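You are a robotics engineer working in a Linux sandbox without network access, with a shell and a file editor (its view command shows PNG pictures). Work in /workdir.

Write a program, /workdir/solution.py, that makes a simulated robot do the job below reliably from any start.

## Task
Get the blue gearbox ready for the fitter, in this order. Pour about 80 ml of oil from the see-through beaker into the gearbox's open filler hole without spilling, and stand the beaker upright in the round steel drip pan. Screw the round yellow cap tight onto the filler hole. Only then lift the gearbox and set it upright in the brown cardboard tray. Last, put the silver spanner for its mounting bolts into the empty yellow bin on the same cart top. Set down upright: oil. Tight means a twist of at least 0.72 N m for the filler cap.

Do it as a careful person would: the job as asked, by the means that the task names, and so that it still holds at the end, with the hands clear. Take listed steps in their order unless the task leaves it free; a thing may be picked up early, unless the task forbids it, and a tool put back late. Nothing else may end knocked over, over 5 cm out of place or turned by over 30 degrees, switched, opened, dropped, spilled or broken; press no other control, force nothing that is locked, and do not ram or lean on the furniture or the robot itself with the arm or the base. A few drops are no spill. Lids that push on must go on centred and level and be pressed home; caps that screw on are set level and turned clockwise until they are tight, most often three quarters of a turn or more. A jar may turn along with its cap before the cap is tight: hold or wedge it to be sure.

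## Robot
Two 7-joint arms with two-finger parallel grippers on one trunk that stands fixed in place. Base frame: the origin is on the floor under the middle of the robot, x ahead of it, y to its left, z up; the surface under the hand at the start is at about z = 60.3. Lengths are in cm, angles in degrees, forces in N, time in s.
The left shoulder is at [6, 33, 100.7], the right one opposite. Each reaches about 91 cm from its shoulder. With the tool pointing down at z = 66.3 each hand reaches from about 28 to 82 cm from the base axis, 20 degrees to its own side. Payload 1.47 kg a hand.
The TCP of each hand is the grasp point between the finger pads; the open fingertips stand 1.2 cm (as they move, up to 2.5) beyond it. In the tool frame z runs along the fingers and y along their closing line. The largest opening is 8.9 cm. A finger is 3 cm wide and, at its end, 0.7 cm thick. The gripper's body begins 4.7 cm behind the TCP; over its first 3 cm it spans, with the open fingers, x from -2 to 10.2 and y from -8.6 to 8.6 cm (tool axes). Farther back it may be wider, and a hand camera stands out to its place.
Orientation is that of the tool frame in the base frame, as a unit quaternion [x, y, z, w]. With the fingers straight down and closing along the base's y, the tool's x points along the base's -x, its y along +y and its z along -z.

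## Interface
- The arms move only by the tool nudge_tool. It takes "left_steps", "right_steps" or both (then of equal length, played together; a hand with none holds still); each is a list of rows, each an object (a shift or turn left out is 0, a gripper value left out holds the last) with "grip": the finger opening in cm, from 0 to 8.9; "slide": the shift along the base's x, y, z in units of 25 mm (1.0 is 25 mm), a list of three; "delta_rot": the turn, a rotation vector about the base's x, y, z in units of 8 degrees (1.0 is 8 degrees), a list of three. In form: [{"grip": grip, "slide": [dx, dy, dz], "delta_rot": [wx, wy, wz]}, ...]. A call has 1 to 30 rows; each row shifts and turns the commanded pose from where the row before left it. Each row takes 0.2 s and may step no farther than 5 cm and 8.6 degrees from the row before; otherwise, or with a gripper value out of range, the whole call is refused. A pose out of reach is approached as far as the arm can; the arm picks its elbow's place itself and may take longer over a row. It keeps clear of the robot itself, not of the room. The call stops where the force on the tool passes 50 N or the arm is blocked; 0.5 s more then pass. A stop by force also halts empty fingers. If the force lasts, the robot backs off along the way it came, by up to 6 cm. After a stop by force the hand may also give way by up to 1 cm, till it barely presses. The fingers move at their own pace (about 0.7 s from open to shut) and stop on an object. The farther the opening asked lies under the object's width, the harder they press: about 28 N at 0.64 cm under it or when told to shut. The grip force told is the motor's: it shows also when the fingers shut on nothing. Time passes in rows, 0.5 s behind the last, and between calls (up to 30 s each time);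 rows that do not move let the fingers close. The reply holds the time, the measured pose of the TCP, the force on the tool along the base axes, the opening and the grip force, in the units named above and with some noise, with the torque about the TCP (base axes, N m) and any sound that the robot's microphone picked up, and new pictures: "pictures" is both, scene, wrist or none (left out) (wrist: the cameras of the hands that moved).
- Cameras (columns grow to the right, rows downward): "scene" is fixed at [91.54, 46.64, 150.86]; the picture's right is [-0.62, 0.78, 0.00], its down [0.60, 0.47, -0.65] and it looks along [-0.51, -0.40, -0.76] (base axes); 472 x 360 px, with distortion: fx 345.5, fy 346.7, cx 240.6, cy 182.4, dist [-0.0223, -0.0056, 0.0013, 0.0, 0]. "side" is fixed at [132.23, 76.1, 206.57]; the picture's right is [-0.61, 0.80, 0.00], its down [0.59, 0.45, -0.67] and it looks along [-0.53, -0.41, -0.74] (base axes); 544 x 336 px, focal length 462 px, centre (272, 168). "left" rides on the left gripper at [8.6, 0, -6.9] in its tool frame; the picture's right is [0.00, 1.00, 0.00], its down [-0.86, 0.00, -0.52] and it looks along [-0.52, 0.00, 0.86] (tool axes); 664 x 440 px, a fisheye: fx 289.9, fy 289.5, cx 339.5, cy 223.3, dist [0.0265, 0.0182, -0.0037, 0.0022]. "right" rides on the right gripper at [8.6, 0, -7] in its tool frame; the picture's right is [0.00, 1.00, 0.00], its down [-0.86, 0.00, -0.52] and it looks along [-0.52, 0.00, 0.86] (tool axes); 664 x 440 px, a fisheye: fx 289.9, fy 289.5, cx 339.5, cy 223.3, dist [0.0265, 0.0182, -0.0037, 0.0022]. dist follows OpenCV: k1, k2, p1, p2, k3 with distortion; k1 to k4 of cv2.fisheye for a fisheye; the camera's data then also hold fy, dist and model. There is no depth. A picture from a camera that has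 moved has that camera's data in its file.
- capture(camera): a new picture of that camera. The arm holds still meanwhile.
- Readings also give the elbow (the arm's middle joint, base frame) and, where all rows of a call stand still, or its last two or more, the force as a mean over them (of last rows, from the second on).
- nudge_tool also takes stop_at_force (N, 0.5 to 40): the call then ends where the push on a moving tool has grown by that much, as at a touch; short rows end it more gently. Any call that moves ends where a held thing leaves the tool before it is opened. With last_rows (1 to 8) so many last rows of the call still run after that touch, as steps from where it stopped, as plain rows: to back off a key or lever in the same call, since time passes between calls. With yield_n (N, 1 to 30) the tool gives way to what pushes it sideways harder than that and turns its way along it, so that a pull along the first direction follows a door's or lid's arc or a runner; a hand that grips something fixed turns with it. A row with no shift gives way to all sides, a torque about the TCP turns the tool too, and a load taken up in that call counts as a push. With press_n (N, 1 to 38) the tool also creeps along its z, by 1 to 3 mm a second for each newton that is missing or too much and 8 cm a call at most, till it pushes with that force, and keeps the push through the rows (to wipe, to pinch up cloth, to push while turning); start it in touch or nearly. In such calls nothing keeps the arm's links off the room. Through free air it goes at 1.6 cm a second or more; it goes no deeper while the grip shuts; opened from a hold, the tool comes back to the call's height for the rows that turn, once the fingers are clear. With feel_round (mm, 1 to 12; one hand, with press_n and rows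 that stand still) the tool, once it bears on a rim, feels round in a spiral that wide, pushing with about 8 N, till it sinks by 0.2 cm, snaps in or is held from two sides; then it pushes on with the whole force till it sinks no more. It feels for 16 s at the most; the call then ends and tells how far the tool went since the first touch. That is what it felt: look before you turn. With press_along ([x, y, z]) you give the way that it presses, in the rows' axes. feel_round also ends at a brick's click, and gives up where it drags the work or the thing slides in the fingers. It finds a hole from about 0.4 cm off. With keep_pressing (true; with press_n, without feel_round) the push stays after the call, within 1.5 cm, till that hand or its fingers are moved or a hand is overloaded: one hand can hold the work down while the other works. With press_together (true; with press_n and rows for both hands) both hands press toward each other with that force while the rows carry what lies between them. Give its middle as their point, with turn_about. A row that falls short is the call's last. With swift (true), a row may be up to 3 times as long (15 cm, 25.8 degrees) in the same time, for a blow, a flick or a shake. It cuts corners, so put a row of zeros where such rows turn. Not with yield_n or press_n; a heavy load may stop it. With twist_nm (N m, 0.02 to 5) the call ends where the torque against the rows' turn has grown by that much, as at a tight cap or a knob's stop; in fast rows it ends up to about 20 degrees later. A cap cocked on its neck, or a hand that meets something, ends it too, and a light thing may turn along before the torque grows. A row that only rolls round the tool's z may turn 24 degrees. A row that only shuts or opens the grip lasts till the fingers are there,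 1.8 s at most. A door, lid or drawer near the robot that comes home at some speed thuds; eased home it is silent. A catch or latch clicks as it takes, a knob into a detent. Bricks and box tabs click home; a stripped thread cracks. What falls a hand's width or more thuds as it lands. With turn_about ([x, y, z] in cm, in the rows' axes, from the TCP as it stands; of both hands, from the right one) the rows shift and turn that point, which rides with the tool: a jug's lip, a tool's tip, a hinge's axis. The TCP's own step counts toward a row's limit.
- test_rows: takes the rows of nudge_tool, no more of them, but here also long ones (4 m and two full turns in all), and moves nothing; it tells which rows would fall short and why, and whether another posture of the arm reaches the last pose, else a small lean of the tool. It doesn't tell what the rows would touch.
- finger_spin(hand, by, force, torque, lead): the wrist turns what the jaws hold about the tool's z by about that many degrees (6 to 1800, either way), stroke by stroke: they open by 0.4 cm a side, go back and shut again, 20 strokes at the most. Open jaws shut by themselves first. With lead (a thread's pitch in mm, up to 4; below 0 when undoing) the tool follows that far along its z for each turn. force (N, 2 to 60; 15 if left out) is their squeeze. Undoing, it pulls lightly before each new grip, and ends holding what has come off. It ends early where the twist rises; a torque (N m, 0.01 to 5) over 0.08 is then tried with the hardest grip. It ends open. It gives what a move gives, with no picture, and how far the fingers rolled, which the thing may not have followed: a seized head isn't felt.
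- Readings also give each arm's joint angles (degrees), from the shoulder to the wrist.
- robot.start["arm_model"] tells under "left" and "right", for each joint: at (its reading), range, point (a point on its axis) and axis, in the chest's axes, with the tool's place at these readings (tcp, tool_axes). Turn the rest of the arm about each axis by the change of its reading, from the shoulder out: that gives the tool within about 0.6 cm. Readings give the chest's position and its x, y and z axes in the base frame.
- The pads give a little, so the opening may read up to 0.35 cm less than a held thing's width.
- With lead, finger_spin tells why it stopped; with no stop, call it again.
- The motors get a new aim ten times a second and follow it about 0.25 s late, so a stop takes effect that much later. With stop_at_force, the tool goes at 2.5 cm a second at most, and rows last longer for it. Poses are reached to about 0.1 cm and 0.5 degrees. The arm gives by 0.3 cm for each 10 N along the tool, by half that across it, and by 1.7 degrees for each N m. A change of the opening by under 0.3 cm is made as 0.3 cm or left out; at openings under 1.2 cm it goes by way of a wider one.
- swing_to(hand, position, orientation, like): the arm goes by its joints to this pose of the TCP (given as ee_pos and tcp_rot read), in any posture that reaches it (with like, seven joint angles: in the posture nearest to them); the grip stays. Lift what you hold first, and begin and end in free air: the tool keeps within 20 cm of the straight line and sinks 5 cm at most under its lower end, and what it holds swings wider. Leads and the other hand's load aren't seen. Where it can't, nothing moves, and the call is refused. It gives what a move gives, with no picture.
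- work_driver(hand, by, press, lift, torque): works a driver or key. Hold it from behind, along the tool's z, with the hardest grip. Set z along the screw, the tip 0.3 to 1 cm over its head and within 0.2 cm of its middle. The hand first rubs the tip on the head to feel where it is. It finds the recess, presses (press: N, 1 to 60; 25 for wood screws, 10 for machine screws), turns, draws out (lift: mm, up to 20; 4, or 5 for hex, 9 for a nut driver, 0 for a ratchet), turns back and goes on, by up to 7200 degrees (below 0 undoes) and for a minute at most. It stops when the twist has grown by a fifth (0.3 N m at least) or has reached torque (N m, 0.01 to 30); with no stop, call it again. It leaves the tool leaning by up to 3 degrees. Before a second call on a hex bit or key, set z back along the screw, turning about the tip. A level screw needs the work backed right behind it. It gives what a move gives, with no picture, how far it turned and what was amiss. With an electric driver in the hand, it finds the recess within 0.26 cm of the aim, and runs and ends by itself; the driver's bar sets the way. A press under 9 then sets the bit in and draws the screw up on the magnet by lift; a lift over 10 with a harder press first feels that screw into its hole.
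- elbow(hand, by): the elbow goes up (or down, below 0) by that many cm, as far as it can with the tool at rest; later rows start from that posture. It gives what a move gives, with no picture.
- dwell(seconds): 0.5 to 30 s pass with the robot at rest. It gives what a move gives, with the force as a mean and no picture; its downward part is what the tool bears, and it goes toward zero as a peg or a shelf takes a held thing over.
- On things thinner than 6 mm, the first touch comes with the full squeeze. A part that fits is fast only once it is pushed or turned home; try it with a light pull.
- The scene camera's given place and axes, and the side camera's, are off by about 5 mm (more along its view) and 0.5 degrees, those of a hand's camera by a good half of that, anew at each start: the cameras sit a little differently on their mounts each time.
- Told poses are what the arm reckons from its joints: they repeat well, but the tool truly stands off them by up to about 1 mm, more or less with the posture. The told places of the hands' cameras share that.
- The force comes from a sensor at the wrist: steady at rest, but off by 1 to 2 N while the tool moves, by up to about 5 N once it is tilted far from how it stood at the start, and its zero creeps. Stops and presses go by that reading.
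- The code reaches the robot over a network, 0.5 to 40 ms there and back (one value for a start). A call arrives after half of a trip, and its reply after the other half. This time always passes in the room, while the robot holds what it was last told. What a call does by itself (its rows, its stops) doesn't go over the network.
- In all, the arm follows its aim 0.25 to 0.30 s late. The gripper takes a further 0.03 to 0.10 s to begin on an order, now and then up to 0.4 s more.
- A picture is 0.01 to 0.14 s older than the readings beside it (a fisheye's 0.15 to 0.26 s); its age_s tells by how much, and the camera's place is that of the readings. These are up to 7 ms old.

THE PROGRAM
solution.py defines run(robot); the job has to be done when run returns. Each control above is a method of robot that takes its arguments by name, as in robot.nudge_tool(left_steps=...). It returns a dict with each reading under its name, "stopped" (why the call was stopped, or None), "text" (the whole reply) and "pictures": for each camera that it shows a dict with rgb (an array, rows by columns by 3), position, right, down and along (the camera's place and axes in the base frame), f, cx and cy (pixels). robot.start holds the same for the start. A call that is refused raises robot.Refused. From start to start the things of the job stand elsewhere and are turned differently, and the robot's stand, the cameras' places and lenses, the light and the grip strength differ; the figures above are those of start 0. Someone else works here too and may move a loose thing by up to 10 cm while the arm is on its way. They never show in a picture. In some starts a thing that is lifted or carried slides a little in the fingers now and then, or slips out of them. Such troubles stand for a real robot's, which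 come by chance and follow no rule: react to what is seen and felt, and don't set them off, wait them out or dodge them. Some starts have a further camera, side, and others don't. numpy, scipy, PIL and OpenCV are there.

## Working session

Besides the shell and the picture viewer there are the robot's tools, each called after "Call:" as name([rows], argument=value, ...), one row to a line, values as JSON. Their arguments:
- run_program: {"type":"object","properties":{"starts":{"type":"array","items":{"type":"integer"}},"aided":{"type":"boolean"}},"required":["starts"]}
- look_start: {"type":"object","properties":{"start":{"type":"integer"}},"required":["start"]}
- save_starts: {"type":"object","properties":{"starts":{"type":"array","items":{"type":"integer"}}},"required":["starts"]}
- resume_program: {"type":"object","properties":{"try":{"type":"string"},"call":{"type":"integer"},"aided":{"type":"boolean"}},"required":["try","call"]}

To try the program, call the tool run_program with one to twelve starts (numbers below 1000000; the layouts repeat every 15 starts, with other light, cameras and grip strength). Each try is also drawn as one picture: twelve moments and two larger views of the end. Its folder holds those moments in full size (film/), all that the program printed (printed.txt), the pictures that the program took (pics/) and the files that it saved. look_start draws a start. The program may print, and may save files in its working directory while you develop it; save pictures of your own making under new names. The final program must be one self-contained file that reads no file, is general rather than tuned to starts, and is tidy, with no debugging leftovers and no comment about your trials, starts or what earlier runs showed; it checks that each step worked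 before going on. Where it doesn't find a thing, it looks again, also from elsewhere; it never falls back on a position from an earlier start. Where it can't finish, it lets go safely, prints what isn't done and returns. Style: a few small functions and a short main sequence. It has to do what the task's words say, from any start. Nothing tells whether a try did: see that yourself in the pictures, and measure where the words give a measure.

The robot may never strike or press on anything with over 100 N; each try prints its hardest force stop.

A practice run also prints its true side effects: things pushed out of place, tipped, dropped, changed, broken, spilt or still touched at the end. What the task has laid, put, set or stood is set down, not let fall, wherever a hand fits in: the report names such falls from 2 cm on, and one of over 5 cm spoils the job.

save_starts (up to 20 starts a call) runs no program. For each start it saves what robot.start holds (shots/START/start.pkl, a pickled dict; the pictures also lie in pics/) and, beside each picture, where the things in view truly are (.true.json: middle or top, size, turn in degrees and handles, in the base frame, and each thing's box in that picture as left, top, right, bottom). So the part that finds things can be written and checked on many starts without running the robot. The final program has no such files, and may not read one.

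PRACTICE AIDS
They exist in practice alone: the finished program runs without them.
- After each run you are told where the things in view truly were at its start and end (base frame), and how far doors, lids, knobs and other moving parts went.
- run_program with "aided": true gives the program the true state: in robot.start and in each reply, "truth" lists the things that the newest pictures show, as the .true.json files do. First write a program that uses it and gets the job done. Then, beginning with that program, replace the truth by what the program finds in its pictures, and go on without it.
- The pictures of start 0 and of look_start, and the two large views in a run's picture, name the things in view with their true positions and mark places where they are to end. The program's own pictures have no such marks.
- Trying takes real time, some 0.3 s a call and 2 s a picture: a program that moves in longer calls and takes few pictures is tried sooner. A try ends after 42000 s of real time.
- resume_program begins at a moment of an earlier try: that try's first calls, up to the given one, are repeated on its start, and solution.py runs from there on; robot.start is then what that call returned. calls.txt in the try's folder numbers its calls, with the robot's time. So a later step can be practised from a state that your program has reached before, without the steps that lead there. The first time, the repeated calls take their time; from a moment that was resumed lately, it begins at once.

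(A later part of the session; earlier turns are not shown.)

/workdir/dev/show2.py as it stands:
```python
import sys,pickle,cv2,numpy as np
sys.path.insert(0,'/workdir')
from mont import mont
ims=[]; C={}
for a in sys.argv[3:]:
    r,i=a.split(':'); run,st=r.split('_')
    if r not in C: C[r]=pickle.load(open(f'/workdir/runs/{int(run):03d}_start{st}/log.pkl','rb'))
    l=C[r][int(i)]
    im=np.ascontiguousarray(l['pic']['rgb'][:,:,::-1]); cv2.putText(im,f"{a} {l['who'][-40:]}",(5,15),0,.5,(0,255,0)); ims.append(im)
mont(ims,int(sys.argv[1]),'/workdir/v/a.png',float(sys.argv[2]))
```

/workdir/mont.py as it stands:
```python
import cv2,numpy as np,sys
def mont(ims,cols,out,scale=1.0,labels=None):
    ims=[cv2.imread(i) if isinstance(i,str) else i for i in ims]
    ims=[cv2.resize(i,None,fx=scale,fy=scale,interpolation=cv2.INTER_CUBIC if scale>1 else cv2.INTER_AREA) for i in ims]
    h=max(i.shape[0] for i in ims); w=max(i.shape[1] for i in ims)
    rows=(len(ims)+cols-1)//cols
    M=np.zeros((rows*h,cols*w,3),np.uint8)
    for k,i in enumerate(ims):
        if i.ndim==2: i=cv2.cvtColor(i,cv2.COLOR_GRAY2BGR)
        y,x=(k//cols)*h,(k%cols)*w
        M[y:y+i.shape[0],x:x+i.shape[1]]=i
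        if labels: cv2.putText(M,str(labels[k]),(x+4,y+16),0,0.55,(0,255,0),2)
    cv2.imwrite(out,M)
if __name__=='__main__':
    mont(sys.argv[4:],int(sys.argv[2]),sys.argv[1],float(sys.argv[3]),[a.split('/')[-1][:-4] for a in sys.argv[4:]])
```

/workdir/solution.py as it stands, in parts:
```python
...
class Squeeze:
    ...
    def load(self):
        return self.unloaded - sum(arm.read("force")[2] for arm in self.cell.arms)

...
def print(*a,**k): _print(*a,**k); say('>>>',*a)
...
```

```bash
cd /workdir; for s in 2 7 12 0 13; do echo "== $s"; grep -n "slide_gearbox \|slide_gearbox/grip\|TRUTH gearbox\|slide_gearbox/rise" runs/018_start$s/log.txt | cut -c1-220 | head -12; done; grep -v "FIND\|REFINE\|FIT" runs/020_start12/log.txt | tail -42 | cut -c1-330
```

```text
== 2
151:#180 t329 r2 trial/pack_gearbox/slide_gearbox/grip  | R1 [42.0 -45.0 100.0 0.2 -0.1 0.2] F[0.0 0.4 0.4] T[-0.06 0.0 0.0] w8.89 g0.1 q[-20 -18 2 130 1 68 -19]
162:#194 t346 r2 trial/pack_gearbox/slide_gearbox/grip  | R1 [36.6 -11.9 73.3 39.7 0.0 0.1] F[-1.8 1.6 3.6] T[-0.1 0.06 0.16] w6.4 g28.4 q[11 14 21 149 -15 19 6]
163:#195 t347 r2 trial/pack_gearbox/slide_gearbox  | R2 [36.6 -11.9 73.3 39.7 0.0 0.1] F[-1.3 2.6 0.6] T[-0.07 0.02 0.17] w6.4 g27.5 q[11 14 21 149 -15 19 6]
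164:#196 t348 r2 trial/pack_gearbox/slide_gearbox  | R2 [36.6 -11.9 73.3 39.7 0.0 0.1] F[-0.4 3.7 -2.4] T[-0.11 -0.02 0.18] w6.4 g28.0 q[11 14 21 149 -15 19 6]
165:#197 t349 r2 trial/pack_gearbox/slide_gearbox  | R2 [36.6 -11.9 73.3 39.7 0.0 0.1] F[0.6 4.3 -5.3] T[-0.1 -0.04 0.17] w6.4 g28.2 q[11 14 21 149 -15 19 6]
166:#198 t353 r15 trial/pack_gearbox/slide_gearbox  | R16 [48.4 -7.4 72.9 22.6 0.2 0.1] F[0.9 0.8 -19.0] T[0.02 -0.04 0.04] w6.37 g26.7 q[15 30 16 122 -16 29 20]
167:#199 t355 r10 trial/pack_gearbox/slide_gearbox/grip  | R1 [48.4 -7.3 72.9 22.5 0.2 -0.0] F[0.1 1.1 0.7] T[-0.16 0.02 0.0] w8.89 g0.1 q[15 30 16 122 -16 30 20]
168:#200 t357 r4 trial/pack_gearbox/slide_gearbox/rise  | R5 [48.5 -7.4 87.0 22.5 0.2 -0.0] F[0.1 0.7 0.0] T[-0.11 0.01 0.01] w8.89 g0.1 q[11 12 21 120 -6 49 13]
169:   TRUTH gearbox [ 36.35 -11.95 -79.  ] -> [ 47.78  -7.59 -97.  ] z 66.2
193:   TRUTH gearbox [ 47.78  -7.59 -97.  ] -> [ 73.78  -8.59 -97.  ] z 72.9
203:   TRUTH gearbox [ 73.78  -8.59 -97.  ] -> [ 73.25  -8.72 -94.  ] z 66.6
== 7
155:#183 t341 r2 trial/pack_gearbox/slide_gearbox/grip  | R1 [42.0 -45.0 100.0 -0.1 0.0 -0.3] F[0.1 -0.1 0.1] T[-0.01 0.01 0.0] w8.87 g0.0 q[-17 -19 -1 130 -1 68 -18]
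167:#198 t365 r3 trial/pack_gearbox/slide_gearbox/grip  | R1 [35.2 -4.0 73.2 183.7 0.4 0.3] F[0.0 -0.1 0.3] T[0.0 -0.02 -0.01] w6.37 g27.9 q[34 18 9 141 -8 22 -133]
168:#199 t367 r3 trial/pack_gearbox/slide_gearbox  | R2 [35.2 -4.0 73.2 183.7 0.4 0.3] F[1.0 1.1 -2.9] T[0.02 -0.03 -0.01] w6.37 g27.9 q[34 18 9 141 -8 22 -133]
169:#200 t368 r2 trial/pack_gearbox/slide_gearbox  | R2 [35.2 -4.0 73.2 183.7 0.4 0.3] F[1.3 1.6 -6.1] T[0.02 -0.02 -0.01] w6.37 g27.8 q[34 18 9 141 -8 22 -133]
170:#201 t369 r2 trial/pack_gearbox/slide_gearbox  | R2 [35.2 -4.0 73.2 183.7 0.4 0.2] F[1.6 2.2 -8.9] T[0.03 -0.08 -0.01] w6.37 g27.7 q[34 18 9 141 -8 22 -133]
171:#202 t375 r34 trial/pack_gearbox/slide_gearbox  | R30 [43.4 -5.5 72.9 124.3 -0.2 0.6] F[-0.4 -0.9 -14.8] T[-0.19 0.09 0.09] w6.37 g27.3 q[38 25 -2 129 1 26 -89]
172:#203 t382 r52 trial/pack_gearbox/slide_gearbox  | R30 [43.5 -5.5 72.9 50.7 -0.5 0.3] F[-0.4 0.4 -16.4] T[-0.1 0.13 0.04] w6.37 g27.1 q[52 26 -15 129 15 28 -25]
173:#204 t388 r52 trial/pack_gearbox/slide_gearbox  | R30 [43.5 -5.4 73.0 -22.8 -0.2 0.1] F[0.0 0.9 -17.1] T[0.02 0.24 0.03] w6.33 g26.7 q[67 29 -29 128 29 29 38]
174:#205 t395 r51 trial/pack_gearbox/slide_gearbox  | R30 [43.5 -5.4 73.1 -96.6 -0.2 -0.0] F[0.2 0.9 -15.7] T[0.12 -0.04 0.06] w6.33 g27.2 q[80 34 -42 127 42 34 103]
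175:#206 t398 r11 trial/pack_gearbox/slide_gearbox/grip  | R1 [43.6 -5.2 72.8 -96.8 0.2 0.2] F[0.1 0.0 0.2] T[-0.01 0.01 0.01] w8.83 g0.1 q[80 35 -42 126 42 34 104]
176:#207 t400 r5 trial/pack_gearbox/slide_gearbox/rise  | R5 [43.6 -5.4 87.1 -96.8 0.2 0.2] F[0.2 0.0 0.4] T[-0.01 0.03 0.0] w8.83 g0.0 q[98 14 -63 126 16 49 121]
181:   TRUTH gearbox [  35.34   -4.   -167.  ] -> [ 43.5   -5.39 -84.  ] z 66.2
== 12
154:#183 t335 r2 trial/pack_gearbox/slide_gearbox/grip  | R1 [42.0 -45.0 100.0 -0.2 -0.1 -0.0] F[0.0 0.3 -0.4] T[-0.04 0.01 0.01] w8.88 g0.1 q[-18 -18 -1 130 0 68 -18]
166:#198 t358 r3 trial/pack_gearbox/slide_gearbox/grip  | R1 [42.0 -21.7 73.2 160.5 -0.1 0.1] F[-0.2 0.4 0.1] T[-0.05 -0.03 0.0] w6.4 g27.3 q[18 14 0 148 0 18 -143]
167:#199 t359 r2 trial/pack_gearbox/slide_gearbox  | R2 [42.0 -21.7 73.2 160.5 -0.1 0.1] F[-0.3 0.2 -0.1] T[-0.04 -0.04 0.0] w6.4 g27.8 q[18 14 0 148 0 18 -143]
168:#200 t360 r2 trial/pack_gearbox/slide_gearbox  | R2 [42.0 -21.7 73.2 160.5 -0.1 -0.0] F[0.5 0.6 -3.0] T[-0.03 -0.05 0.0] w6.4 g27.8 q[18 14 0 148 0 18 -143]
169:#201 t361 r2 trial/pack_gearbox/slide_gearbox  | R2 [42.0 -21.7 73.2 160.5 -0.1 -0.0] F[1.2 0.6 -6.6] T[0.01 -0.02 0.0] w6.4 g27.6 q[18 14 0 148 0 18 -143]
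170:#202 t362 r2 trial/pack_gearbox/slide_gearbox  | R2 [42.0 -21.7 73.2 160.5 -0.1 -0.0] F[1.1 1.1 -9.6] T[-0.02 -0.08 0.0] w6.4 g27.9 q[18 14 0 148 0 18 -143]
171:#203 t368 r30 trial/pack_gearbox/slide_gearbox  | R25 [49.7 -12.1 72.8 121.4 -0.2 0.4] F[-0.1 -0.1 -19.0] T[-0.17 -0.06 0.05] w6.4 g27.3 q[31 28 -5 125 4 28 -99]
172:#204 t373 r46 trial/pack_gearbox/slide_gearbox  | R25 [49.7 -12.1 72.9 60.9 -0.2 0.4] F[-0.7 0.1 -18.4] T[-0.04 0.12 0.05] w6.4 g27.6 q[43 29 -16 124 16 29 -47]
173:#205 t379 r44 trial/pack_gearbox/slide_gearbox  | R25 [49.8 -12.0 73.0 1.0 -0.3 0.2] F[-0.6 0.7 -18.6] T[-0.02 0.07 0.06] w6.4 g27.4 q[55 31 -28 124 28 32 4]
174:#206 t384 r44 trial/pack_gearbox/slide_gearbox  | R25 [49.8 -12.0 73.0 -59.2 -0.2 0.4] F[-0.1 1.5 -17.4] T[0.13 -0.16 0.13] w6.4 g27.7 q[66 35 -39 123 40 35 57]
175:#207 t390 r45 trial/pack_gearbox/slide_gearbox  | R25 [49.8 -12.0 73.0 -119.2 0.1 0.4] F[0.9 0.8 -16.4] T[-0.13 -0.25 0.11] w6.4 g27.5 q[75 41 -49 121 50 40 111]
176:#208 t392 r13 trial/pack_gearbox/slide_gearbox/grip  | R1 [50.0 -11.6 72.8 -119.3 0.1 1.4] F[-0.3 0.3 -0.3] T[-0.03 -0.04 0.01] w8.88 g0.1 q[76 42 -49 121 50 39 112]
== 0
164:#194 t333 r2 trial/pack_gearbox/slide_gearbox/grip  | R1 [42.0 -45.0 100.0 -0.2 0.1 0.2] F[0.6 -0.9 0.8] T[0.14 0.11 0.01] w8.88 g0.1 q[-18 -18 -1 130 0 68 -18]
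175:#208 t353 r3 trial/pack_gearbox/slide_gearbox/grip  | R1 [29.7 -5.6 73.2 118.2 0.4 0.1] F[0.5 -0.5 0.5] T[0.1 0.05 0.0] w6.36 g27.2 q[28 12 18 151 -12 18 -61]
176:#209 t355 r4 trial/pack_gearbox/slide_gearbox  | R2 [29.7 -5.6 73.2 118.2 0.4 0.1] F[1.2 0.8 -2.8] T[0.14 -0.01 0.0] w6.36 g28.2 q[28 12 18 151 -12 18 -61]
177:#210 t356 r2 trial/pack_gearbox/slide_gearbox  | R2 [29.7 -5.6 73.2 118.2 0.4 0.1] F[1.7 1.3 -6.2] T[0.16 -0.01 0.0] w6.36 g27.5 q[28 12 18 151 -12 18 -61]
178:#211 t357 r2 trial/pack_gearbox/slide_gearbox  | R2 [29.7 -5.7 73.2 118.2 0.4 0.1] F[1.8 1.7 -8.8] T[0.18 -0.01 0.03] w6.36 g27.8 q[28 12 18 151 -12 17 -61]
179:#212 t362 r27 trial/pack_gearbox/slide_gearbox  | R23 [37.0 -8.2 73.1 76.0 0.4 -0.0] F[0.8 -0.8 -12.7] T[0.13 0.0 0.08] w6.32 g26.3 q[29 16 8 144 -6 20 -33]
180:#213 t367 r39 trial/pack_gearbox/slide_gearbox  | R23 [37.0 -8.2 73.1 19.9 0.5 -0.1] F[0.9 -1.4 -12.3] T[0.06 -0.03 0.03] w6.32 g26.2 q[40 16 -1 144 0 19 19]
181:#214 t372 r38 trial/pack_gearbox/slide_gearbox  | R23 [37.0 -8.2 73.1 -35.9 0.4 0.1] F[0.6 -1.4 -12.7] T[0.0 -0.03 0.04] w6.32 g26.1 q[51 16 -11 144 8 20 69]
182:#215 t375 r9 trial/pack_gearbox/slide_gearbox/grip  | R1 [37.0 -8.2 73.0 -35.9 0.4 0.1] F[0.4 -0.2 0.7] T[0.03 0.07 -0.01] w8.88 g0.1 q[51 17 -10 144 8 20 69]
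183:#216 t377 r5 trial/pack_gearbox/slide_gearbox/rise  | R5 [37.0 -8.1 86.9 -35.9 0.4 0.1] F[0.0 -0.7 0.3] T[0.1 0.01 -0.01] w8.88 g0.0 q[52 -6 -13 141 -2 45 76]
184:   TRUTH gearbox [  29.82   -5.69 -122.  ] -> [36.96 -8.25 89.  ] z 66.2
208:   TRUTH gearbox [36.96 -8.25 89.  ] -> [68.96 -0.25 89.  ] z 73.2
== 13
  PRESS moving 20 [-10.5   5.9  20. ]
#40 t75 r3 trial  | L10 [60.5 -5.3 62.8 -35.3 0.1 0.0] F[-12.7 6.6 24.5] T[0.18 0.33 0.0] w0.0 g20.4 q[30 70 9 65 -12 46 5]
   NOTE None | stops so far: 1
  PRESS 24 [-12.7   6.6  24.5]
#41 t77 r2 trial  | L4 [60.6 -5.3 62.8 -35.3 0.1 0.0] F[-13.0 6.4 23.9] T[0.16 0.34 0.0] w0.0 g19.6 q[30 70 9 65 -11 46 5]
   NOTE None | stops so far: 1
  PRESS moving 24 [-13.    6.4  23.9]
#42 t79 r4 trial  | L10 [60.6 -5.4 62.8 -35.3 0.1 0.0] F[-13.4 7.2 26.7] T[0.18 0.38 0.0] w0.0 g20.4 q[30 70 9 65 -11 46 5]
   NOTE None | stops so far: 1
  PRESS 27 [-13.4   7.2  26.7]
#43 t80 r2 trial  | L4 [60.7 -5.4 62.8 -35.3 0.1 0.0] F[-14.7 6.7 27.0] T[0.17 0.4 0.0] w0.0 g20.1 q[30 70 9 64 -11 46 5]
   NOTE None | stops so far: 1
  PRESS moving 27 [-14.7   6.7  27. ]
#44 t83 r4 trial  | L10 [60.8 -5.4 62.8 -35.2 0.1 0.0] F[-15.6 7.3 29.4] T[0.25 0.44 0.01] w0.0 g19.9 q[30 71 9 64 -11 46 5]
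   NOTE None | stops so far: 1
  PRESS 30 [-15.6   7.3  29.4]
#45 t84 r2 trial  | L4 [61.0 -5.5 62.8 -35.3 0.1 -0.1] F[-16.0 6.6 29.4] T[0.19 0.45 0.01] w0.0 g20.0 q[30 71 9 63 -11 47 5]
   NOTE None | stops so far: 1
  PRESS moving 30 [-16.    6.6  29.4]
#46 t87 r4 trial  | L10 [61.0 -5.5 62.8 -35.3 0.1 -0.1] F[-17.2 7.7 32.6] T[0.24 0.52 0.02] w0.0 g19.7 q[30 71 9 63 -11 47 5]
   NOTE None | stops so far: 1
  PRESS 33 [-17.2   7.7  32.6]
#47 t88 r2 trial  | L4 [61.1 -5.6 62.8 -35.3 0.1 -0.2] F[-17.9 6.8 32.5] T[0.21 0.49 0.02] w0.0 g20.1 q[30 72 9 62 -11 47 5]
   NOTE None | stops so far: 1
  PRESS moving 33 [-17.9   6.8  32.5]
#48 t90 r2 trial  | L4 [61.2 -5.0 70.8 -34.9 0.3 0.3] F[0.5 -0.3 -0.1] T[0.05 0.06 -0.02] w0.0 g19.7 q[28 60 9 70 -11 51 5]
   NOTE None | stops so far: 1
>>> }, pace)
    ~~~~~~~~~~~~^^^^^^^^^^^^^^^^^^^^
  File "solution.py", line 532, in go
    self.follow({arm: arm.path_to(pose) for arm, pose in poses.items()}, pace, **options)
    ~~~~~~~~~~~^^^^^^^^^^^^^^^^^^^^^^^^^^^^^^^^^^^^^^^^^^^^^^^^^^^^^^^^^^^^^^^^^^^^^^^^^^
  File "solution.py", line 528, in follow
    require(np.linalg.norm(miss[:3]) < 0.8 and abs(wrap(miss[3:])).max() < 3,
    ~~~~~~~^^^^^^^^^^^^^^^^^^^^^^^^^^^^^^^^^^^^^^^^^^^^^^^^^^^^^^^^^^^^^^^^^^
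            f"the {arm.name} arm fell short of its aim")
            ^^^^^^^^^^^^^^^^^^^^^^^^^^^^^^^^^^^^^^^^^^^^
  File "solution.py", line 30, in require
    raise Failed(complaint)
<run_path>.Failed: the left arm fell short of its aim

>>> real 137 calls 48 pics 0
```

```bash
cd /workdir; grep -l "test_rows" dev/*.py runs/*/solution.py runs/*/calls.txt | head; grep -rh -i -A3 "would\|posture" runs/00*/printed.txt runs/01[0-3]*/printed.txt | cut -c1-300 | head -30; python3 - <<'E'
import pickle
s=pickle.load(open('/workdir/shots/0/start.pkl','rb'))
print(s.keys()); print(s['arm_model']['left'])
E
```

```text
runs/016_start2/solution.py
runs/016_start8/solution.py
runs/016_start2/calls.txt
runs/016_start8/calls.txt
dict_keys(['stopped', 'text', 'clock', 'left_ee_pos', 'left_tcp_rot', 'left_force', 'left_torque', 'left_gripper_width', 'left_grasp_force', 'left_joint angles', 'left_elbow', 'right_ee_pos', 'right_tcp_rot', 'right_force', 'right_torque', 'right_gripper_width', 'right_grasp_force', 'right_joint angles', 'right_elbow', 'chest position', 'chest axes', 'pictures', 'arm_model'])
{'at': [80.0, -22.18, -59.24, 122.46, -20.17, 70.45, -150.23], 'range': [[-175.0, 175.0], [-116.0, 118.0], [-175.0, 175.0], [-3.0, 181.0], [-175.0, 175.0], [-95.0, 178.0], [-175.0, 175.0]], 'point': [[6.0, 33.0, 0.0], [6.0, 33.0, 0.0], [4.08, 43.89, 27.13], [8.96, 42.23, 28.15], [40.43, 27.34, 23.56], [40.43, 27.34, 23.56], [47.03, 23.57, 13.86]], 'axis': [[0.0, 0.0, -1.0], [0.9848, 0.1736, 0.0], [0.0655, -0.3717, -0.926], [0.3655, 0.8725, -0.3244], [-0.8186, 0.4672, 0.3342], [0.4958, 0.8684, 0.0006], [-0.0007, -0.0003, 1.0]], 'slides': [False, False, False, False, False, False, False], 'tcp': [47.04, 23.58, -1.12], 'tool_axes': [[-1.0, -0.0007, -0.0007], [-0.0007, 1.0, 0.0003], [0.0007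, 0.0003, -1.0]]}
```

```bash
cd /workdir; python3 dev/show2.py 2 1 18_2:41 18_2:44 18_2:45 18_2:48; grep -n "v4[1-9]\|v5[0-9]" runs/018_start2/log.txt | cut -c1-200
```

```text
154:  FIND capped gearbox trial/pack_gearbox/slide_gearbox/approach/relocate/find v41 z86 err [ 0.03 -0.19 -0.44] sure 2.06 (0.4s)
156:  REFINE capped gearbox trial/pack_gearbox/slide_gearbox/approach/in_place/refine v42 z83 err [ 0.08 -0.14 -0.54] share 0.73
158:  REFINE capped gearbox trial/pack_gearbox/slide_gearbox/approach/in_place/refine v43 z78 err [ 0.11 -0.09 -0.65] share 0.62
160:  REFINE capped gearbox trial/pack_gearbox/slide_gearbox/approach/in_place/refine v44 z73 err [ 0.18 -0.02 -1.37] share 0.52
170:  FIND capped gearbox trial/pack_gearbox/slide_gearbox/relocate/find v45 z87 err [ 0.02 -0.12 -1.07] sure 2.03 (0.5s)
178:  FIND capped gearbox trial/pack_gearbox/carry_gearbox/__init__/approach/relocate/find v47 z86 err [ 0.01 -0.13 -0.08] sure 2.23 (0.7s)
180:  REFINE capped gearbox trial/pack_gearbox/carry_gearbox/__init__/approach/in_place/refine v49 z77 err [ 0.02 -0.09 -0.53] share 0.80
182:  REFINE capped gearbox trial/pack_gearbox/carry_gearbox/__init__/approach/in_place/refine v51 z72 err [-0.01 -0.12 -0.59] share 0.66
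184:  REFINE capped gearbox trial/pack_gearbox/carry_gearbox/__init__/approach/in_place/refine v53 z67 err [-0.02 -0.09 -0.53] share 0.56
194:  REFINE tray trial/pack_gearbox/carry_gearbox/in_place/refine v55 z74 err [-0.22 -0.21  0.44] share 0.52
204:  FIND capped gearbox trial/pack_gearbox/relocate/find v57 z86 err [-0.05 -0.09 -0.21] sure 2.23 (0.6s)
205:  FIND tray trial/pack_gearbox/relocate/find v57 z86 err [ 0.2  -0.    0.42] sure 2.06 (0.2s)
212:  FIND spanner trial/stow_spanner/approach/relocate/find v58 z86 err [-0.13 -0.    0.28] sure 2.03 (0.2s)
214:  REFINE spanner trial/stow_spanner/approach/in_place/refine v59 z73 err [-0.16 -0.09  0.34] share 0.78
```

View /workdir/v/a.png

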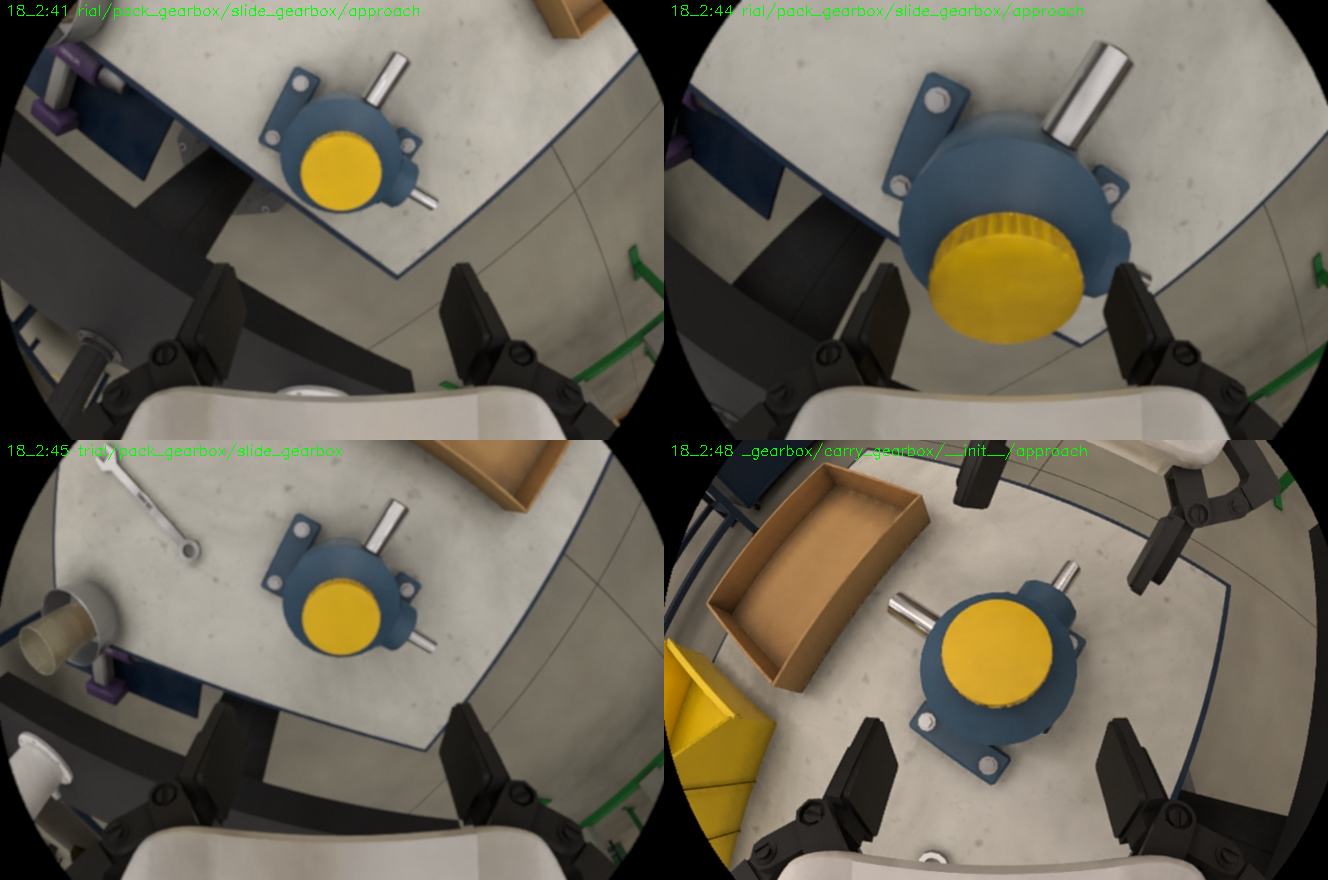

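```bash
cd /workdir; grep -n -B3 -A6 "test_rows" runs/016_start2/solution.py | cut -c1-220; grep -n -i "test\|row" runs/016_start2/log.txt runs/016_start2/printed.txt runs/016_start8/log.txt| cut -c1-500 | head
```

```text
1220-def trial(robot):
1221-    global SQUEEZE, plan_goal
1222-    cell=setup(robot); use_truth(); L,R=cell.arms
1223:    r=robot.test_rows(left_steps=[{'slide':[8,0,0]},{'slide':[8,0,0]},{'slide':[8,0,0]},{'delta_rot':[0,0,20]}]); print({k:v for k,v in r.items() if k!='pictures'})
1224:    r=robot.test_rows(left_steps=[{'slide':[2,0,0]}]); print(r['text'])
1225-    cell.places['capped gearbox']=cell.places.pop('gearbox')
1226-    def plan_goal(cell,yaw):
1227-        g=at(cell.places['tray'],yaw); tray=cell.places.pop('tray'); c=squeeze_costs(cell,g-[2,0,0])[1]; cell.places['tray']=tray
1228-        return g,c*0.2
1229-    for SQUEEZE in (18,24,32):
1230-        s=Squeeze(cell); start=s.start; goal=plan_goal(cell,start[2])[0]
runs/016_start2/log.txt:3:>>> {'stopped': None, 'text': 'left hand would fall short: row 2, 3, 4 (row 2: the arm is stretched; short by 9.2 cm and 0.0 degrees; no clear posture reaches the last pose from here)', 'left hand would fall short': 'row 2, 3, 4 (row 2: the arm is stretched; short by 9.2 cm and 0.0 degrees; no clear posture reaches the last pose from here)', 'truth': [{'name': 'oil beaker', 'centre': [55.0, -3.4, 66.3], 'size': [7.2, 6.8, 12.0], 'yaw': 110.0, 'tilt': 0, 'foot_top_z': [6
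runs/016_start2/log.txt:4:>>> every row is in reach
runs/016_start2/printed.txt:1:{'stopped': None, 'text': 'left hand would fall short: row 2, 3, 4 (row 2: the arm is stretched; short by 9.2 cm and 0.0 degrees; no clear posture reaches the last pose from here)', 'left hand would fall short': 'row 2, 3, 4 (row 2: the arm is stretched; short by 9.2 cm and 0.0 degrees; no clear posture reaches the last pose from here)', 'truth': [{'name': 'oil beaker', 'centre': [55.0, -3.4, 66.3], 'size': [7.2, 6.8, 12.0], 'yaw': 110.0, 'tilt': 0, 'foot_top_z': [6
runs/016_start2/printed.txt:2:every row is in reach
runs/016_start8/log.txt:3:>>> {'stopped': None, 'text': 'left hand would fall short: row 2, 3, 4 (row 2: the arm is stretched; short by 9.2 cm and 0.0 degrees; no clear posture reaches the last pose from here)', 'left hand would fall short': 'row 2, 3, 4 (row 2: the arm is stretched; short by 9.2 cm and 0.0 degrees; no clear posture reaches the last pose from here)', 'truth': [{'name': 'oil beaker', 'centre': [65.4, 11.7, 66.3], 'size': [7.2, 6.8, 12.0], 'yaw': 43.0, 'tilt': 0, 'foot_top_z': [60
runs/016_start8/log.txt:4:>>> every row is in reach
```

```bash
cd /workdir; grep -B2 "TRUTH \(tray\|bin\|pan\|spanner\|cap\|beaker\)" runs/01[1-8]*/log.txt | grep TRUTH | cut -c1-140; echo; grep "TRUTH gearbox" runs/018*/log.txt | awk -F: '{c[$1]++; if(c[$1]==1) print}' | cut -c1-140; python3 - <<'E'
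import json,glob
for s in range(15):
    t=json.load(open(glob.glob(f'/workdir/shots/{s}/pics/*scene.true.json')[0]))
    t=t if isinstance(t,list) else t.get('things',t)
    print(s,[(x['name'][:6],x.get('size')) for x in t if x['name'] in('kit tray','parts bin','worm gearbox','spanner')], [x['name'] for x in t if x['name'] not in('kit tray','parts bin','worm gearbox','spanner','oil beaker','filler cap','cleaning pan')])
E
```

```text
runs/015_start0/log.txt:   TRUTH cap [ 50.  -20.4 -90. ] -> [30.1 -5.8 75. ] z 84.8
runs/015_start0/log.txt:   TRUTH cap [30.1 -5.8 75. ] -> [ 50.  -20.4 -90. ] z 61.1
runs/015_start0/log.txt:   TRUTH cap [ 50.  -20.4 -90. ] -> [30.1 -5.7 86. ] z 84.7
runs/015_start0/log.txt:   TRUTH cap [29.9 -5.8 86. ] -> [ 50.1 -20.4 -94. ] z 61.1
runs/015_start0/log.txt:   TRUTH cap [ 50.1 -20.4 -94. ] -> [30.1 -5.9 85. ] z 84.8
runs/015_start0/log.txt:   TRUTH cap [30.  -5.9 84. ] -> [ 50.1 -20.5 -90. ] z 61.1
runs/015_start0/log.txt:   TRUTH cap [ 50.1 -20.5 -90. ] -> [30.2 -5.9 86. ] z 84.8
runs/015_start1/log.txt:   TRUTH cap [ 51.4 -23.  -90. ] -> [45.5 -5.  90. ] z 84.8
runs/015_start1/log.txt-   TRUTH gearbox [45.17 -5.   92.  ] -> [64.21 -5.36 93.  ] z 71.2
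runs/015_start1/log.txt:   TRUTH cap [45.2 -4.9  4. ] -> [64.2 -5.3  5. ] z 76.6
runs/015_start10/log.txt:   TRUTH cap [ 55.  -24.7 -90. ] -> [ 37.7 -10.8  80. ] z 84.7
runs/015_start10/log.txt:   TRUTH cap [ 37.8 -10.8  80. ] -> [ 55.1 -24.7 -93. ] z 61.1
runs/015_start10/log.txt:   TRUTH cap [ 55.1 -24.7 -93. ] -> [ 37.8 -10.9  77. ] z 84.9
runs/015_start10/log.txt:   TRUTH cap [ 37.8 -10.8  77. ] -> [ 55.1 -24.7 -94. ] z 61.1
runs/015_start10/log.txt:   TRUTH cap [ 55.1 -24.7 -94. ] -> [ 37.8 -10.9  74. ] z 84.7
runs/015_start10/log.txt:   TRUTH cap [ 37.8 -10.8  74. ] -> [ 55.1 -24.7 -97. ] z 61.1
runs/015_start10/log.txt:   TRUTH cap [ 55.1 -24.7 -97. ] -> [ 37.7 -10.9  75. ] z 84.7
runs/015_start10/log.txt-   TRUTH gearbox [ 37.56 -10.85  56.  ] -> [ 41.09 -12.     6.  ] z 66.2
runs/015_start10/log.txt:   TRUTH cap [ 37.6 -10.8  88. ] -> [ 41.2 -12.   37. ] z 71.7
runs/015_start10/log.txt-   TRUTH gearbox [ 41.09 -12.     6.  ] -> [ 64.59 -19.5    6.  ] z 68.9
runs/015_start10/log.txt:   TRUTH cap [ 41.2 -12.   37. ] -> [ 67.3 -19.2  40. ] z 74.7
runs/015_start10/log.txt:   TRUTH tray [  74.1  -22.3 -176. ] -> [  73.5  -21.9 -174. ] z 62.8
runs/015_start11/log.txt:   TRUTH bin [75.8 28.6 82. ] -> [72.5 21.4 80. ] z 66.8
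runs/015_start14/log.txt:   TRUTH cap [ 55.  -13.6 -90. ] -> [36.1 -9.7 51. ] z 84.7
runs/015_start14/log.txt:   TRUTH cap [36.  -9.5 53. ] -> [ 54.9 -13.6 -90. ] z 61.1
runs/015_start14/log.txt:   TRUTH cap [ 54.9 -13.6 -90. ] -> [36.  -9.6 41. ] z 84.8
runs/015_start14/log.txt:   TRUTH cap [35.9 -9.5 43. ] -> [ 54.9 -13.6 -90. ] z 61.1
runs/015_start14/log.txt:   TRUTH cap [ 54.9 -13.6 -90. ] -> [36.1 -9.7 50. ] z 84.9
runs/015_start14/log.txt:   TRUTH cap [35.9 -9.5 52. ] -> [ 54.9 -13.5 -90. ] z 61.1
runs/015_start14/log.txt:   TRUTH cap [ 54.9 -13.5 -90. ] -> [36.2 -9.6 44. ] z 84.8
runs/015_start2/log.txt:   TRUTH cap [ 58.1 -28.  -90. ] -> [ 36.5 -11.9  78. ] z 84.8
runs/015_start2/log.txt:   TRUTH cap [ 36.5 -12.   77. ] -> [ 58.1 -28.1 -90. ] z 61.1
runs/015_start2/log.txt:   TRUTH cap [ 58.1 -28.1 -90. ] -> [ 36.6 -12.   82. ] z 84.8
runs/015_start2/log.txt:   TRUTH cap [ 36.6 -12.1  83. ] -> [ 58.2 -28.1 -90. ] z 61.1
runs/015_start2/log.txt:   TRUTH cap [ 58.2 -28.1 -90. ] -> [ 36.5 -12.   81. ] z 84.8
runs/015_start2/log.txt:   TRUTH cap [ 36.6 -12.1  82. ] -> [ 58.2 -28.1 -90. ] z 61.1
runs/015_start2/log.txt:   TRUTH cap [ 58.2 -28.1 -90. ] -> [ 36.6 -12.1  82. ] z 84.8
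runs/015_start5/log.txt:   TRUTH cap [ 55.  -18.3 -90. ] -> [ 50.2  -3.6 133. ] z 84.8
runs/015_start5/log.txt:   TRUTH cap [ 50.3  -3.5 131. ] -> [ 55.1 -18.3 -90. ] z 61.1
runs/015_start5/log.txt:   TRUTH cap [ 55.1 -18.3 -90. ] -> [ 50.5  -3.7 121. ] z 84.8
runs/015_start5/log.txt:   TRUTH cap [ 50.5  -3.6 120. ] -> [ 55.1 -18.3 -90. ] z 61.1
runs/015_start5/log.txt:   TRUTH cap [ 55.1 -18.3 -90. ] -> [ 50.4  -3.6 130. ] z 84.8
runs/015_start5/log.txt:   TRUTH cap [ 50.4  -3.5 129. ] -> [ 55.1 -18.3 -90. ] z 61.1
runs/015_start5/log.txt:   TRUTH cap [ 55.1 -18.3 -90. ] -> [ 50.3  -3.7 122. ] z 84.7
runs/015_start7/log.txt:   TRUTH cap [ 58.7 -18.  -90. ] -> [35.5 -3.9 85. ] z 84.8
runs/015_start7/log.txt:   TRUTH cap [35.5 -3.9 87. ] -> [ 58.7 -17.9 -90. ] z 61.1
runs/015_start7/log.txt:   TRUTH cap [ 58.7 -17.9 -90. ] -> [35.5 -4.  80. ] z 84.8
runs/015_start7/log.txt:   TRUTH cap [35.4 -4.  82. ] -> [ 58.7 -17.9 -90. ] z 61.1
runs/015_start7/log.txt:   TRUTH cap [ 58.7 -17.9 -90. ] -> [35.6 -3.9 91. ] z 84.8
runs/015_start7/log.txt:   TRUTH cap [35.5 -3.9 93. ] -> [ 58.7 -17.8 -90. ] z 61.1
runs/015_start7/log.txt:   TRUTH cap [ 58.7 -17.8 -90. ] -> [35.5 -4.  89. ] z 84.8
runs/015_start9/log.txt:   TRUTH cap [ 51.9 -23.  -90. ] -> [46.7 -4.  87. ] z 84.9
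runs/015_start9/log.txt:   TRUTH cap [46.7 -3.9 87. ] -> [ 51.8 -23.  -90. ] z 61.1
runs/015_start9/log.txt:   TRUTH cap [ 51.8 -23.  -90. ] -> [46.6 -4.  93. ] z 84.9
runs/015_start9/log.txt:   TRUTH cap [46.7 -3.9 94. ] -> [ 51.8 -22.9 -82. ] z 61.1
runs/015_start9/log.txt:   TRUTH cap [ 51.8 -22.9 -82. ] -> [46.6 -4.  94. ] z 84.8
runs/015_start9/log.txt:   TRUTH cap [46.7 -4.  95. ] -> [ 51.9 -22.9 -83. ] z 61.1
runs/015_start9/log.txt:   TRUTH cap [ 51.9 -22.9 -83. ] -> [46.6 -4.1 95. ] z 84.9
runs/017_start2/log.txt-   TRUTH gearbox [ 56.13 -10.9  -82.  ] -> [ 66.13 -10.4  -82.  ] z 73.0
runs/017_start2/log.txt:   TRUTH tray [ 76.  -10.1  84. ] -> [ 82.7 -10.8  67. ] z 60.7
runs/017_start2/log.txt-   TRUTH gearbox [ 66.13 -10.4  -82.  ] -> [ 76.03  -9.9  -82.  ] z 72.9
runs/017_start2/log.txt:   TRUTH tray [ 82.7 -10.8  67. ] -> [ 83.9 -10.9  63. ] z 60.7
runs/017_start2/log.txt-   TRUTH gearbox [ 66.18 -10.7  -80.  ] -> [ 77.3   -9.86 -77.  ] z 68.4
runs/017_start2/log.txt:   TRUTH tray [ 83.9 -10.9  63. ] -> [ 82.5 -10.5  61. ] z 60.7
runs/018_start0/log.txt:   TRUTH spanner [42. 22. 90.] -> [ 65.4  31.  151. ] z 84.1
runs/018_start10/log.txt-   TRUTH gearbox [ 70.7  -25.72  10.  ] -> [ 71.34 -24.92  18.  ] z 68.2
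runs/018_start10/log.txt:   TRUTH tray [  74.1  -22.3 -176. ] -> [  73.6  -22.6 -175. ] z 60.7
runs/018_start10/log.txt:   TRUTH spanner [  55.1   25.8 -112. ] -> [79.1 16.  78. ] z 84.2
runs/018_start10/log.txt:   TRUTH spanner [79.1 16.  78. ] -> [  75.8   15.9 -165. ] z 83.9
runs/018_start12/log.txt:   TRUTH spanner [57.5 22.4 76. ] -> [77.6 20.9 30. ] z 84.0
runs/018_start12/log.txt:   TRUTH spanner [77.6 20.9 30. ] -> [79.2 21.  31. ] z 84.2
runs/018_start2/log.txt:   TRUTH spanner [49.9 19.3 60. ] -> [ 82.1  22.2 -89. ] z 84.4
runs/018_start2/log.txt:   TRUTH spanner [ 82.1  22.2 -89. ] -> [ 82.7  21.6 -89. ] z 76.9
runs/018_start3/log.txt:   TRUTH spanner [47.1 36.5  1. ] -> [ 75.3  40.1 -14. ] z 84.2
runs/018_start3/log.txt:   TRUTH spanner [ 75.3  40.1 -14. ] -> [ 75.7  39.7 -16. ] z 76.9
runs/018_start5/log.txt-   TRUTH gearbox [ 49.86   5.1  -99.  ] -> [  74.43    5.86 -109.  ] z 66.6
runs/018_start5/log.txt:   TRUTH tray [76.1  2.1 66. ] -> [74.7  2.2 68. ] z 60.7
runs/018_start5/log.txt:   TRUTH spanner [  45.    24.8 -102. ] -> [ 70.2  32.1 -30. ] z 84.1
runs/018_start5/log.txt:   TRUTH spanner [ 70.2  32.1 -30. ] -> [ 70.9  32.5 -31. ] z 76.9
runs/018_start6/log.txt-   TRUTH gearbox [ 51.56 -10.1   13.  ] -> [72.84 -2.44  7.  ] z 68.8
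runs/018_start6/log.txt:   TRUTH tray [ 81.1   1.2 179. ] -> [  80.6    1.1 -180. ] z 60.7
runs/018_start6/log.txt:   TRUTH spanner [52.5 13.6 95. ] -> [83.9 30.  96. ] z 84.0
runs/018_start6/log.txt:   TRUTH spanner [83.9 30.  96. ] -> [81.2 30.6 96. ] z 84.1
runs/018_start6/log.txt:   TRUTH spanner [81.2 30.6 96. ] -> [84.2 30.8 96. ] z 84.2
runs/018_start6/log.txt:   TRUTH spanner [84.2 30.8 96. ] -> [  78.4   26.2 -144. ] z 84.2
runs/018_start6/log.txt:   TRUTH spanner [  78.4   26.2 -144. ] -> [52.5 13.6 95. ] z 60.7
runs/018_start6/log.txt:   TRUTH spanner [52.5 13.6 95. ] -> [83.7 30.4 96. ] z 84.2
runs/018_start6/log.txt:   TRUTH spanner [83.7 30.4 96. ] -> [84.2 29.8 96. ] z 76.8
runs/018_start7/log.txt:   TRUTH spanner [39.4 14.3 17. ] -> [68.4 34.7 27. ] z 84.0
runs/018_start7/log.txt:   TRUTH spanner [68.4 34.7 27. ] -> [68.9 34.8 28. ] z 76.8

runs/018_start0/log.txt:   TRUTH gearbox [  29.82   -5.69 -122.  ] -> [36.96 -8.25 89.  ] z 66.2
runs/018_start10/log.txt:   TRUTH gearbox [ 37.48 -10.81  58.  ] -> [44.24 -4.87  5.  ] z 66.2
runs/018_start12/log.txt:   TRUTH gearbox [ 42.35 -21.84 179.  ] -> [ 49.13 -11.13 -96.  ] z 66.2
runs/018_start2/log.txt:   TRUTH gearbox [ 36.35 -11.95 -79.  ] -> [ 47.78  -7.59 -97.  ] z 66.2
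runs/018_start3/log.txt:   TRUTH gearbox [36.25  2.56  1.  ] -> [62.15  0.36  1.  ] z 73.0
runs/018_start5/log.txt:   TRUTH gearbox [50.14 -3.6  81.  ] -> [ 49.86   5.1  -99.  ] z 66.2
runs/018_start6/log.txt:   TRUTH gearbox [ 48.49  -6.89 166.  ] -> [ 51.56 -10.1   13.  ] z 66.2
runs/018_start7/log.txt:   TRUTH gearbox [  35.34   -4.   -167.  ] -> [ 43.5   -5.39 -84.  ] z 66.2
0 [('worm g', [21.0, 16.6, 11.8]), ('kit tr', [24.4, 18.4]), ('spanne', [20.8, 3.2, 0.8]), ('parts ', [20.0, 27.2, 13.0]), ('kit tr', [26.0, 20.0, 5.0])] ['wash beaker']
1 [('worm g', [21.0, 16.6, 11.8]), ('kit tr', [24.4, 18.4]), ('spanne', [20.8, 3.2, 0.8]), ('parts ', [20.0, 27.2, 13.0])] ['wash beaker']
2 [('worm g', [21.0, 16.6, 11.8]), ('kit tr', [24.4, 18.4]), ('spanne', [20.8, 3.2, 0.8]), ('parts ', [20.0, 27.2, 13.0])] ['wash beaker']
3 [('worm g', [21.0, 16.6, 11.8]), ('kit tr', [24.4, 18.4]), ('spanne', [20.8, 3.2, 0.8]), ('parts ', [20.0, 27.2, 13.0]), ('kit tr', [26.0, 20.0, 5.0])] ['wash beaker']
4 [('worm g', [21.0, 16.6, 11.8]), ('kit tr', [24.4, 18.4]), ('spanne', [20.8, 3.2, 0.8]), ('parts ', [20.0, 27.2, 13.0])] ['wash beaker']
5 [('worm g', [21.0, 16.6, 11.8]), ('kit tr', [24.4, 18.4]), ('spanne', [20.8, 3.2, 0.8]), ('parts ', [20.0, 27.2, 13.0])] ['wash beaker']
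6 [('worm g', [21.0, 16.6, 11.8]), ('kit tr', [24.4, 18.4]), ('spanne', [20.8, 3.2, 0.8]), ('parts ', [20.0, 27.2, 13.0])] ['wash beaker']
7 [('worm g', [21.0, 16.6, 11.8]), ('kit tr', [24.4, 18.4]), ('spanne', [20.8, 3.2, 0.8]), ('parts ', [20.0, 27.2, 13.0])] ['wash beaker']
8 [('worm g', [21.0, 16.6, 11.8]), ('kit tr', [24.4, 18.4]), ('spanne', [20.8, 3.2, 0.8]), ('parts ', [20.0, 27.2, 13.0])] ['wash beaker']
9 [('worm g', [21.0, 16.6, 11.8]), ('kit tr', [24.4, 18.4]), ('spanne', [20.8, 3.2, 0.8]), ('parts ', [20.0, 27.2, 13.0])] ['wash beaker']
10 [('worm g', [21.0, 16.6, 11.8]), ('kit tr', [24.4, 18.4]), ('spanne', [20.8, 3.2, 0.8]), ('parts ', [20.0, 27.2, 13.0]), ('kit tr', [26.0, 20.0, 5.0])] ['wash beaker']
11 [('worm g', [21.0, 16.6, 11.8]), ('kit tr', [24.4, 18.4]), ('spanne', [20.8, 3.2, 0.8]), ('parts ', [20.0, 27.2, 13.0])] ['wash beaker']
12 [('worm g', [21.0, 16.6, 11.8]), ('kit tr', [24.4, 18.4]), ('spanne', [20.8, 3.2, 0.8]), ('parts ', [20.0, 27.2, 13.0])] ['wash beaker']
13 [('worm g', [21.0, 16.6, 11.8]), ('kit tr', [24.4, 18.4]), ('spanne', [20.8, 3.2, 0.8]), ('parts ', [20.0, 27.2, 13.0]), ('kit tr', [26.0, 20.0, 5.0])] ['wash beaker']
14 [('worm g', [21.0, 16.6, 11.8]), ('kit tr', [24.4, 18.4]), ('spanne', [20.8, 3.2, 0.8]), ('parts ', [20.0, 27.2, 13.0])] ['wash beaker']
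```

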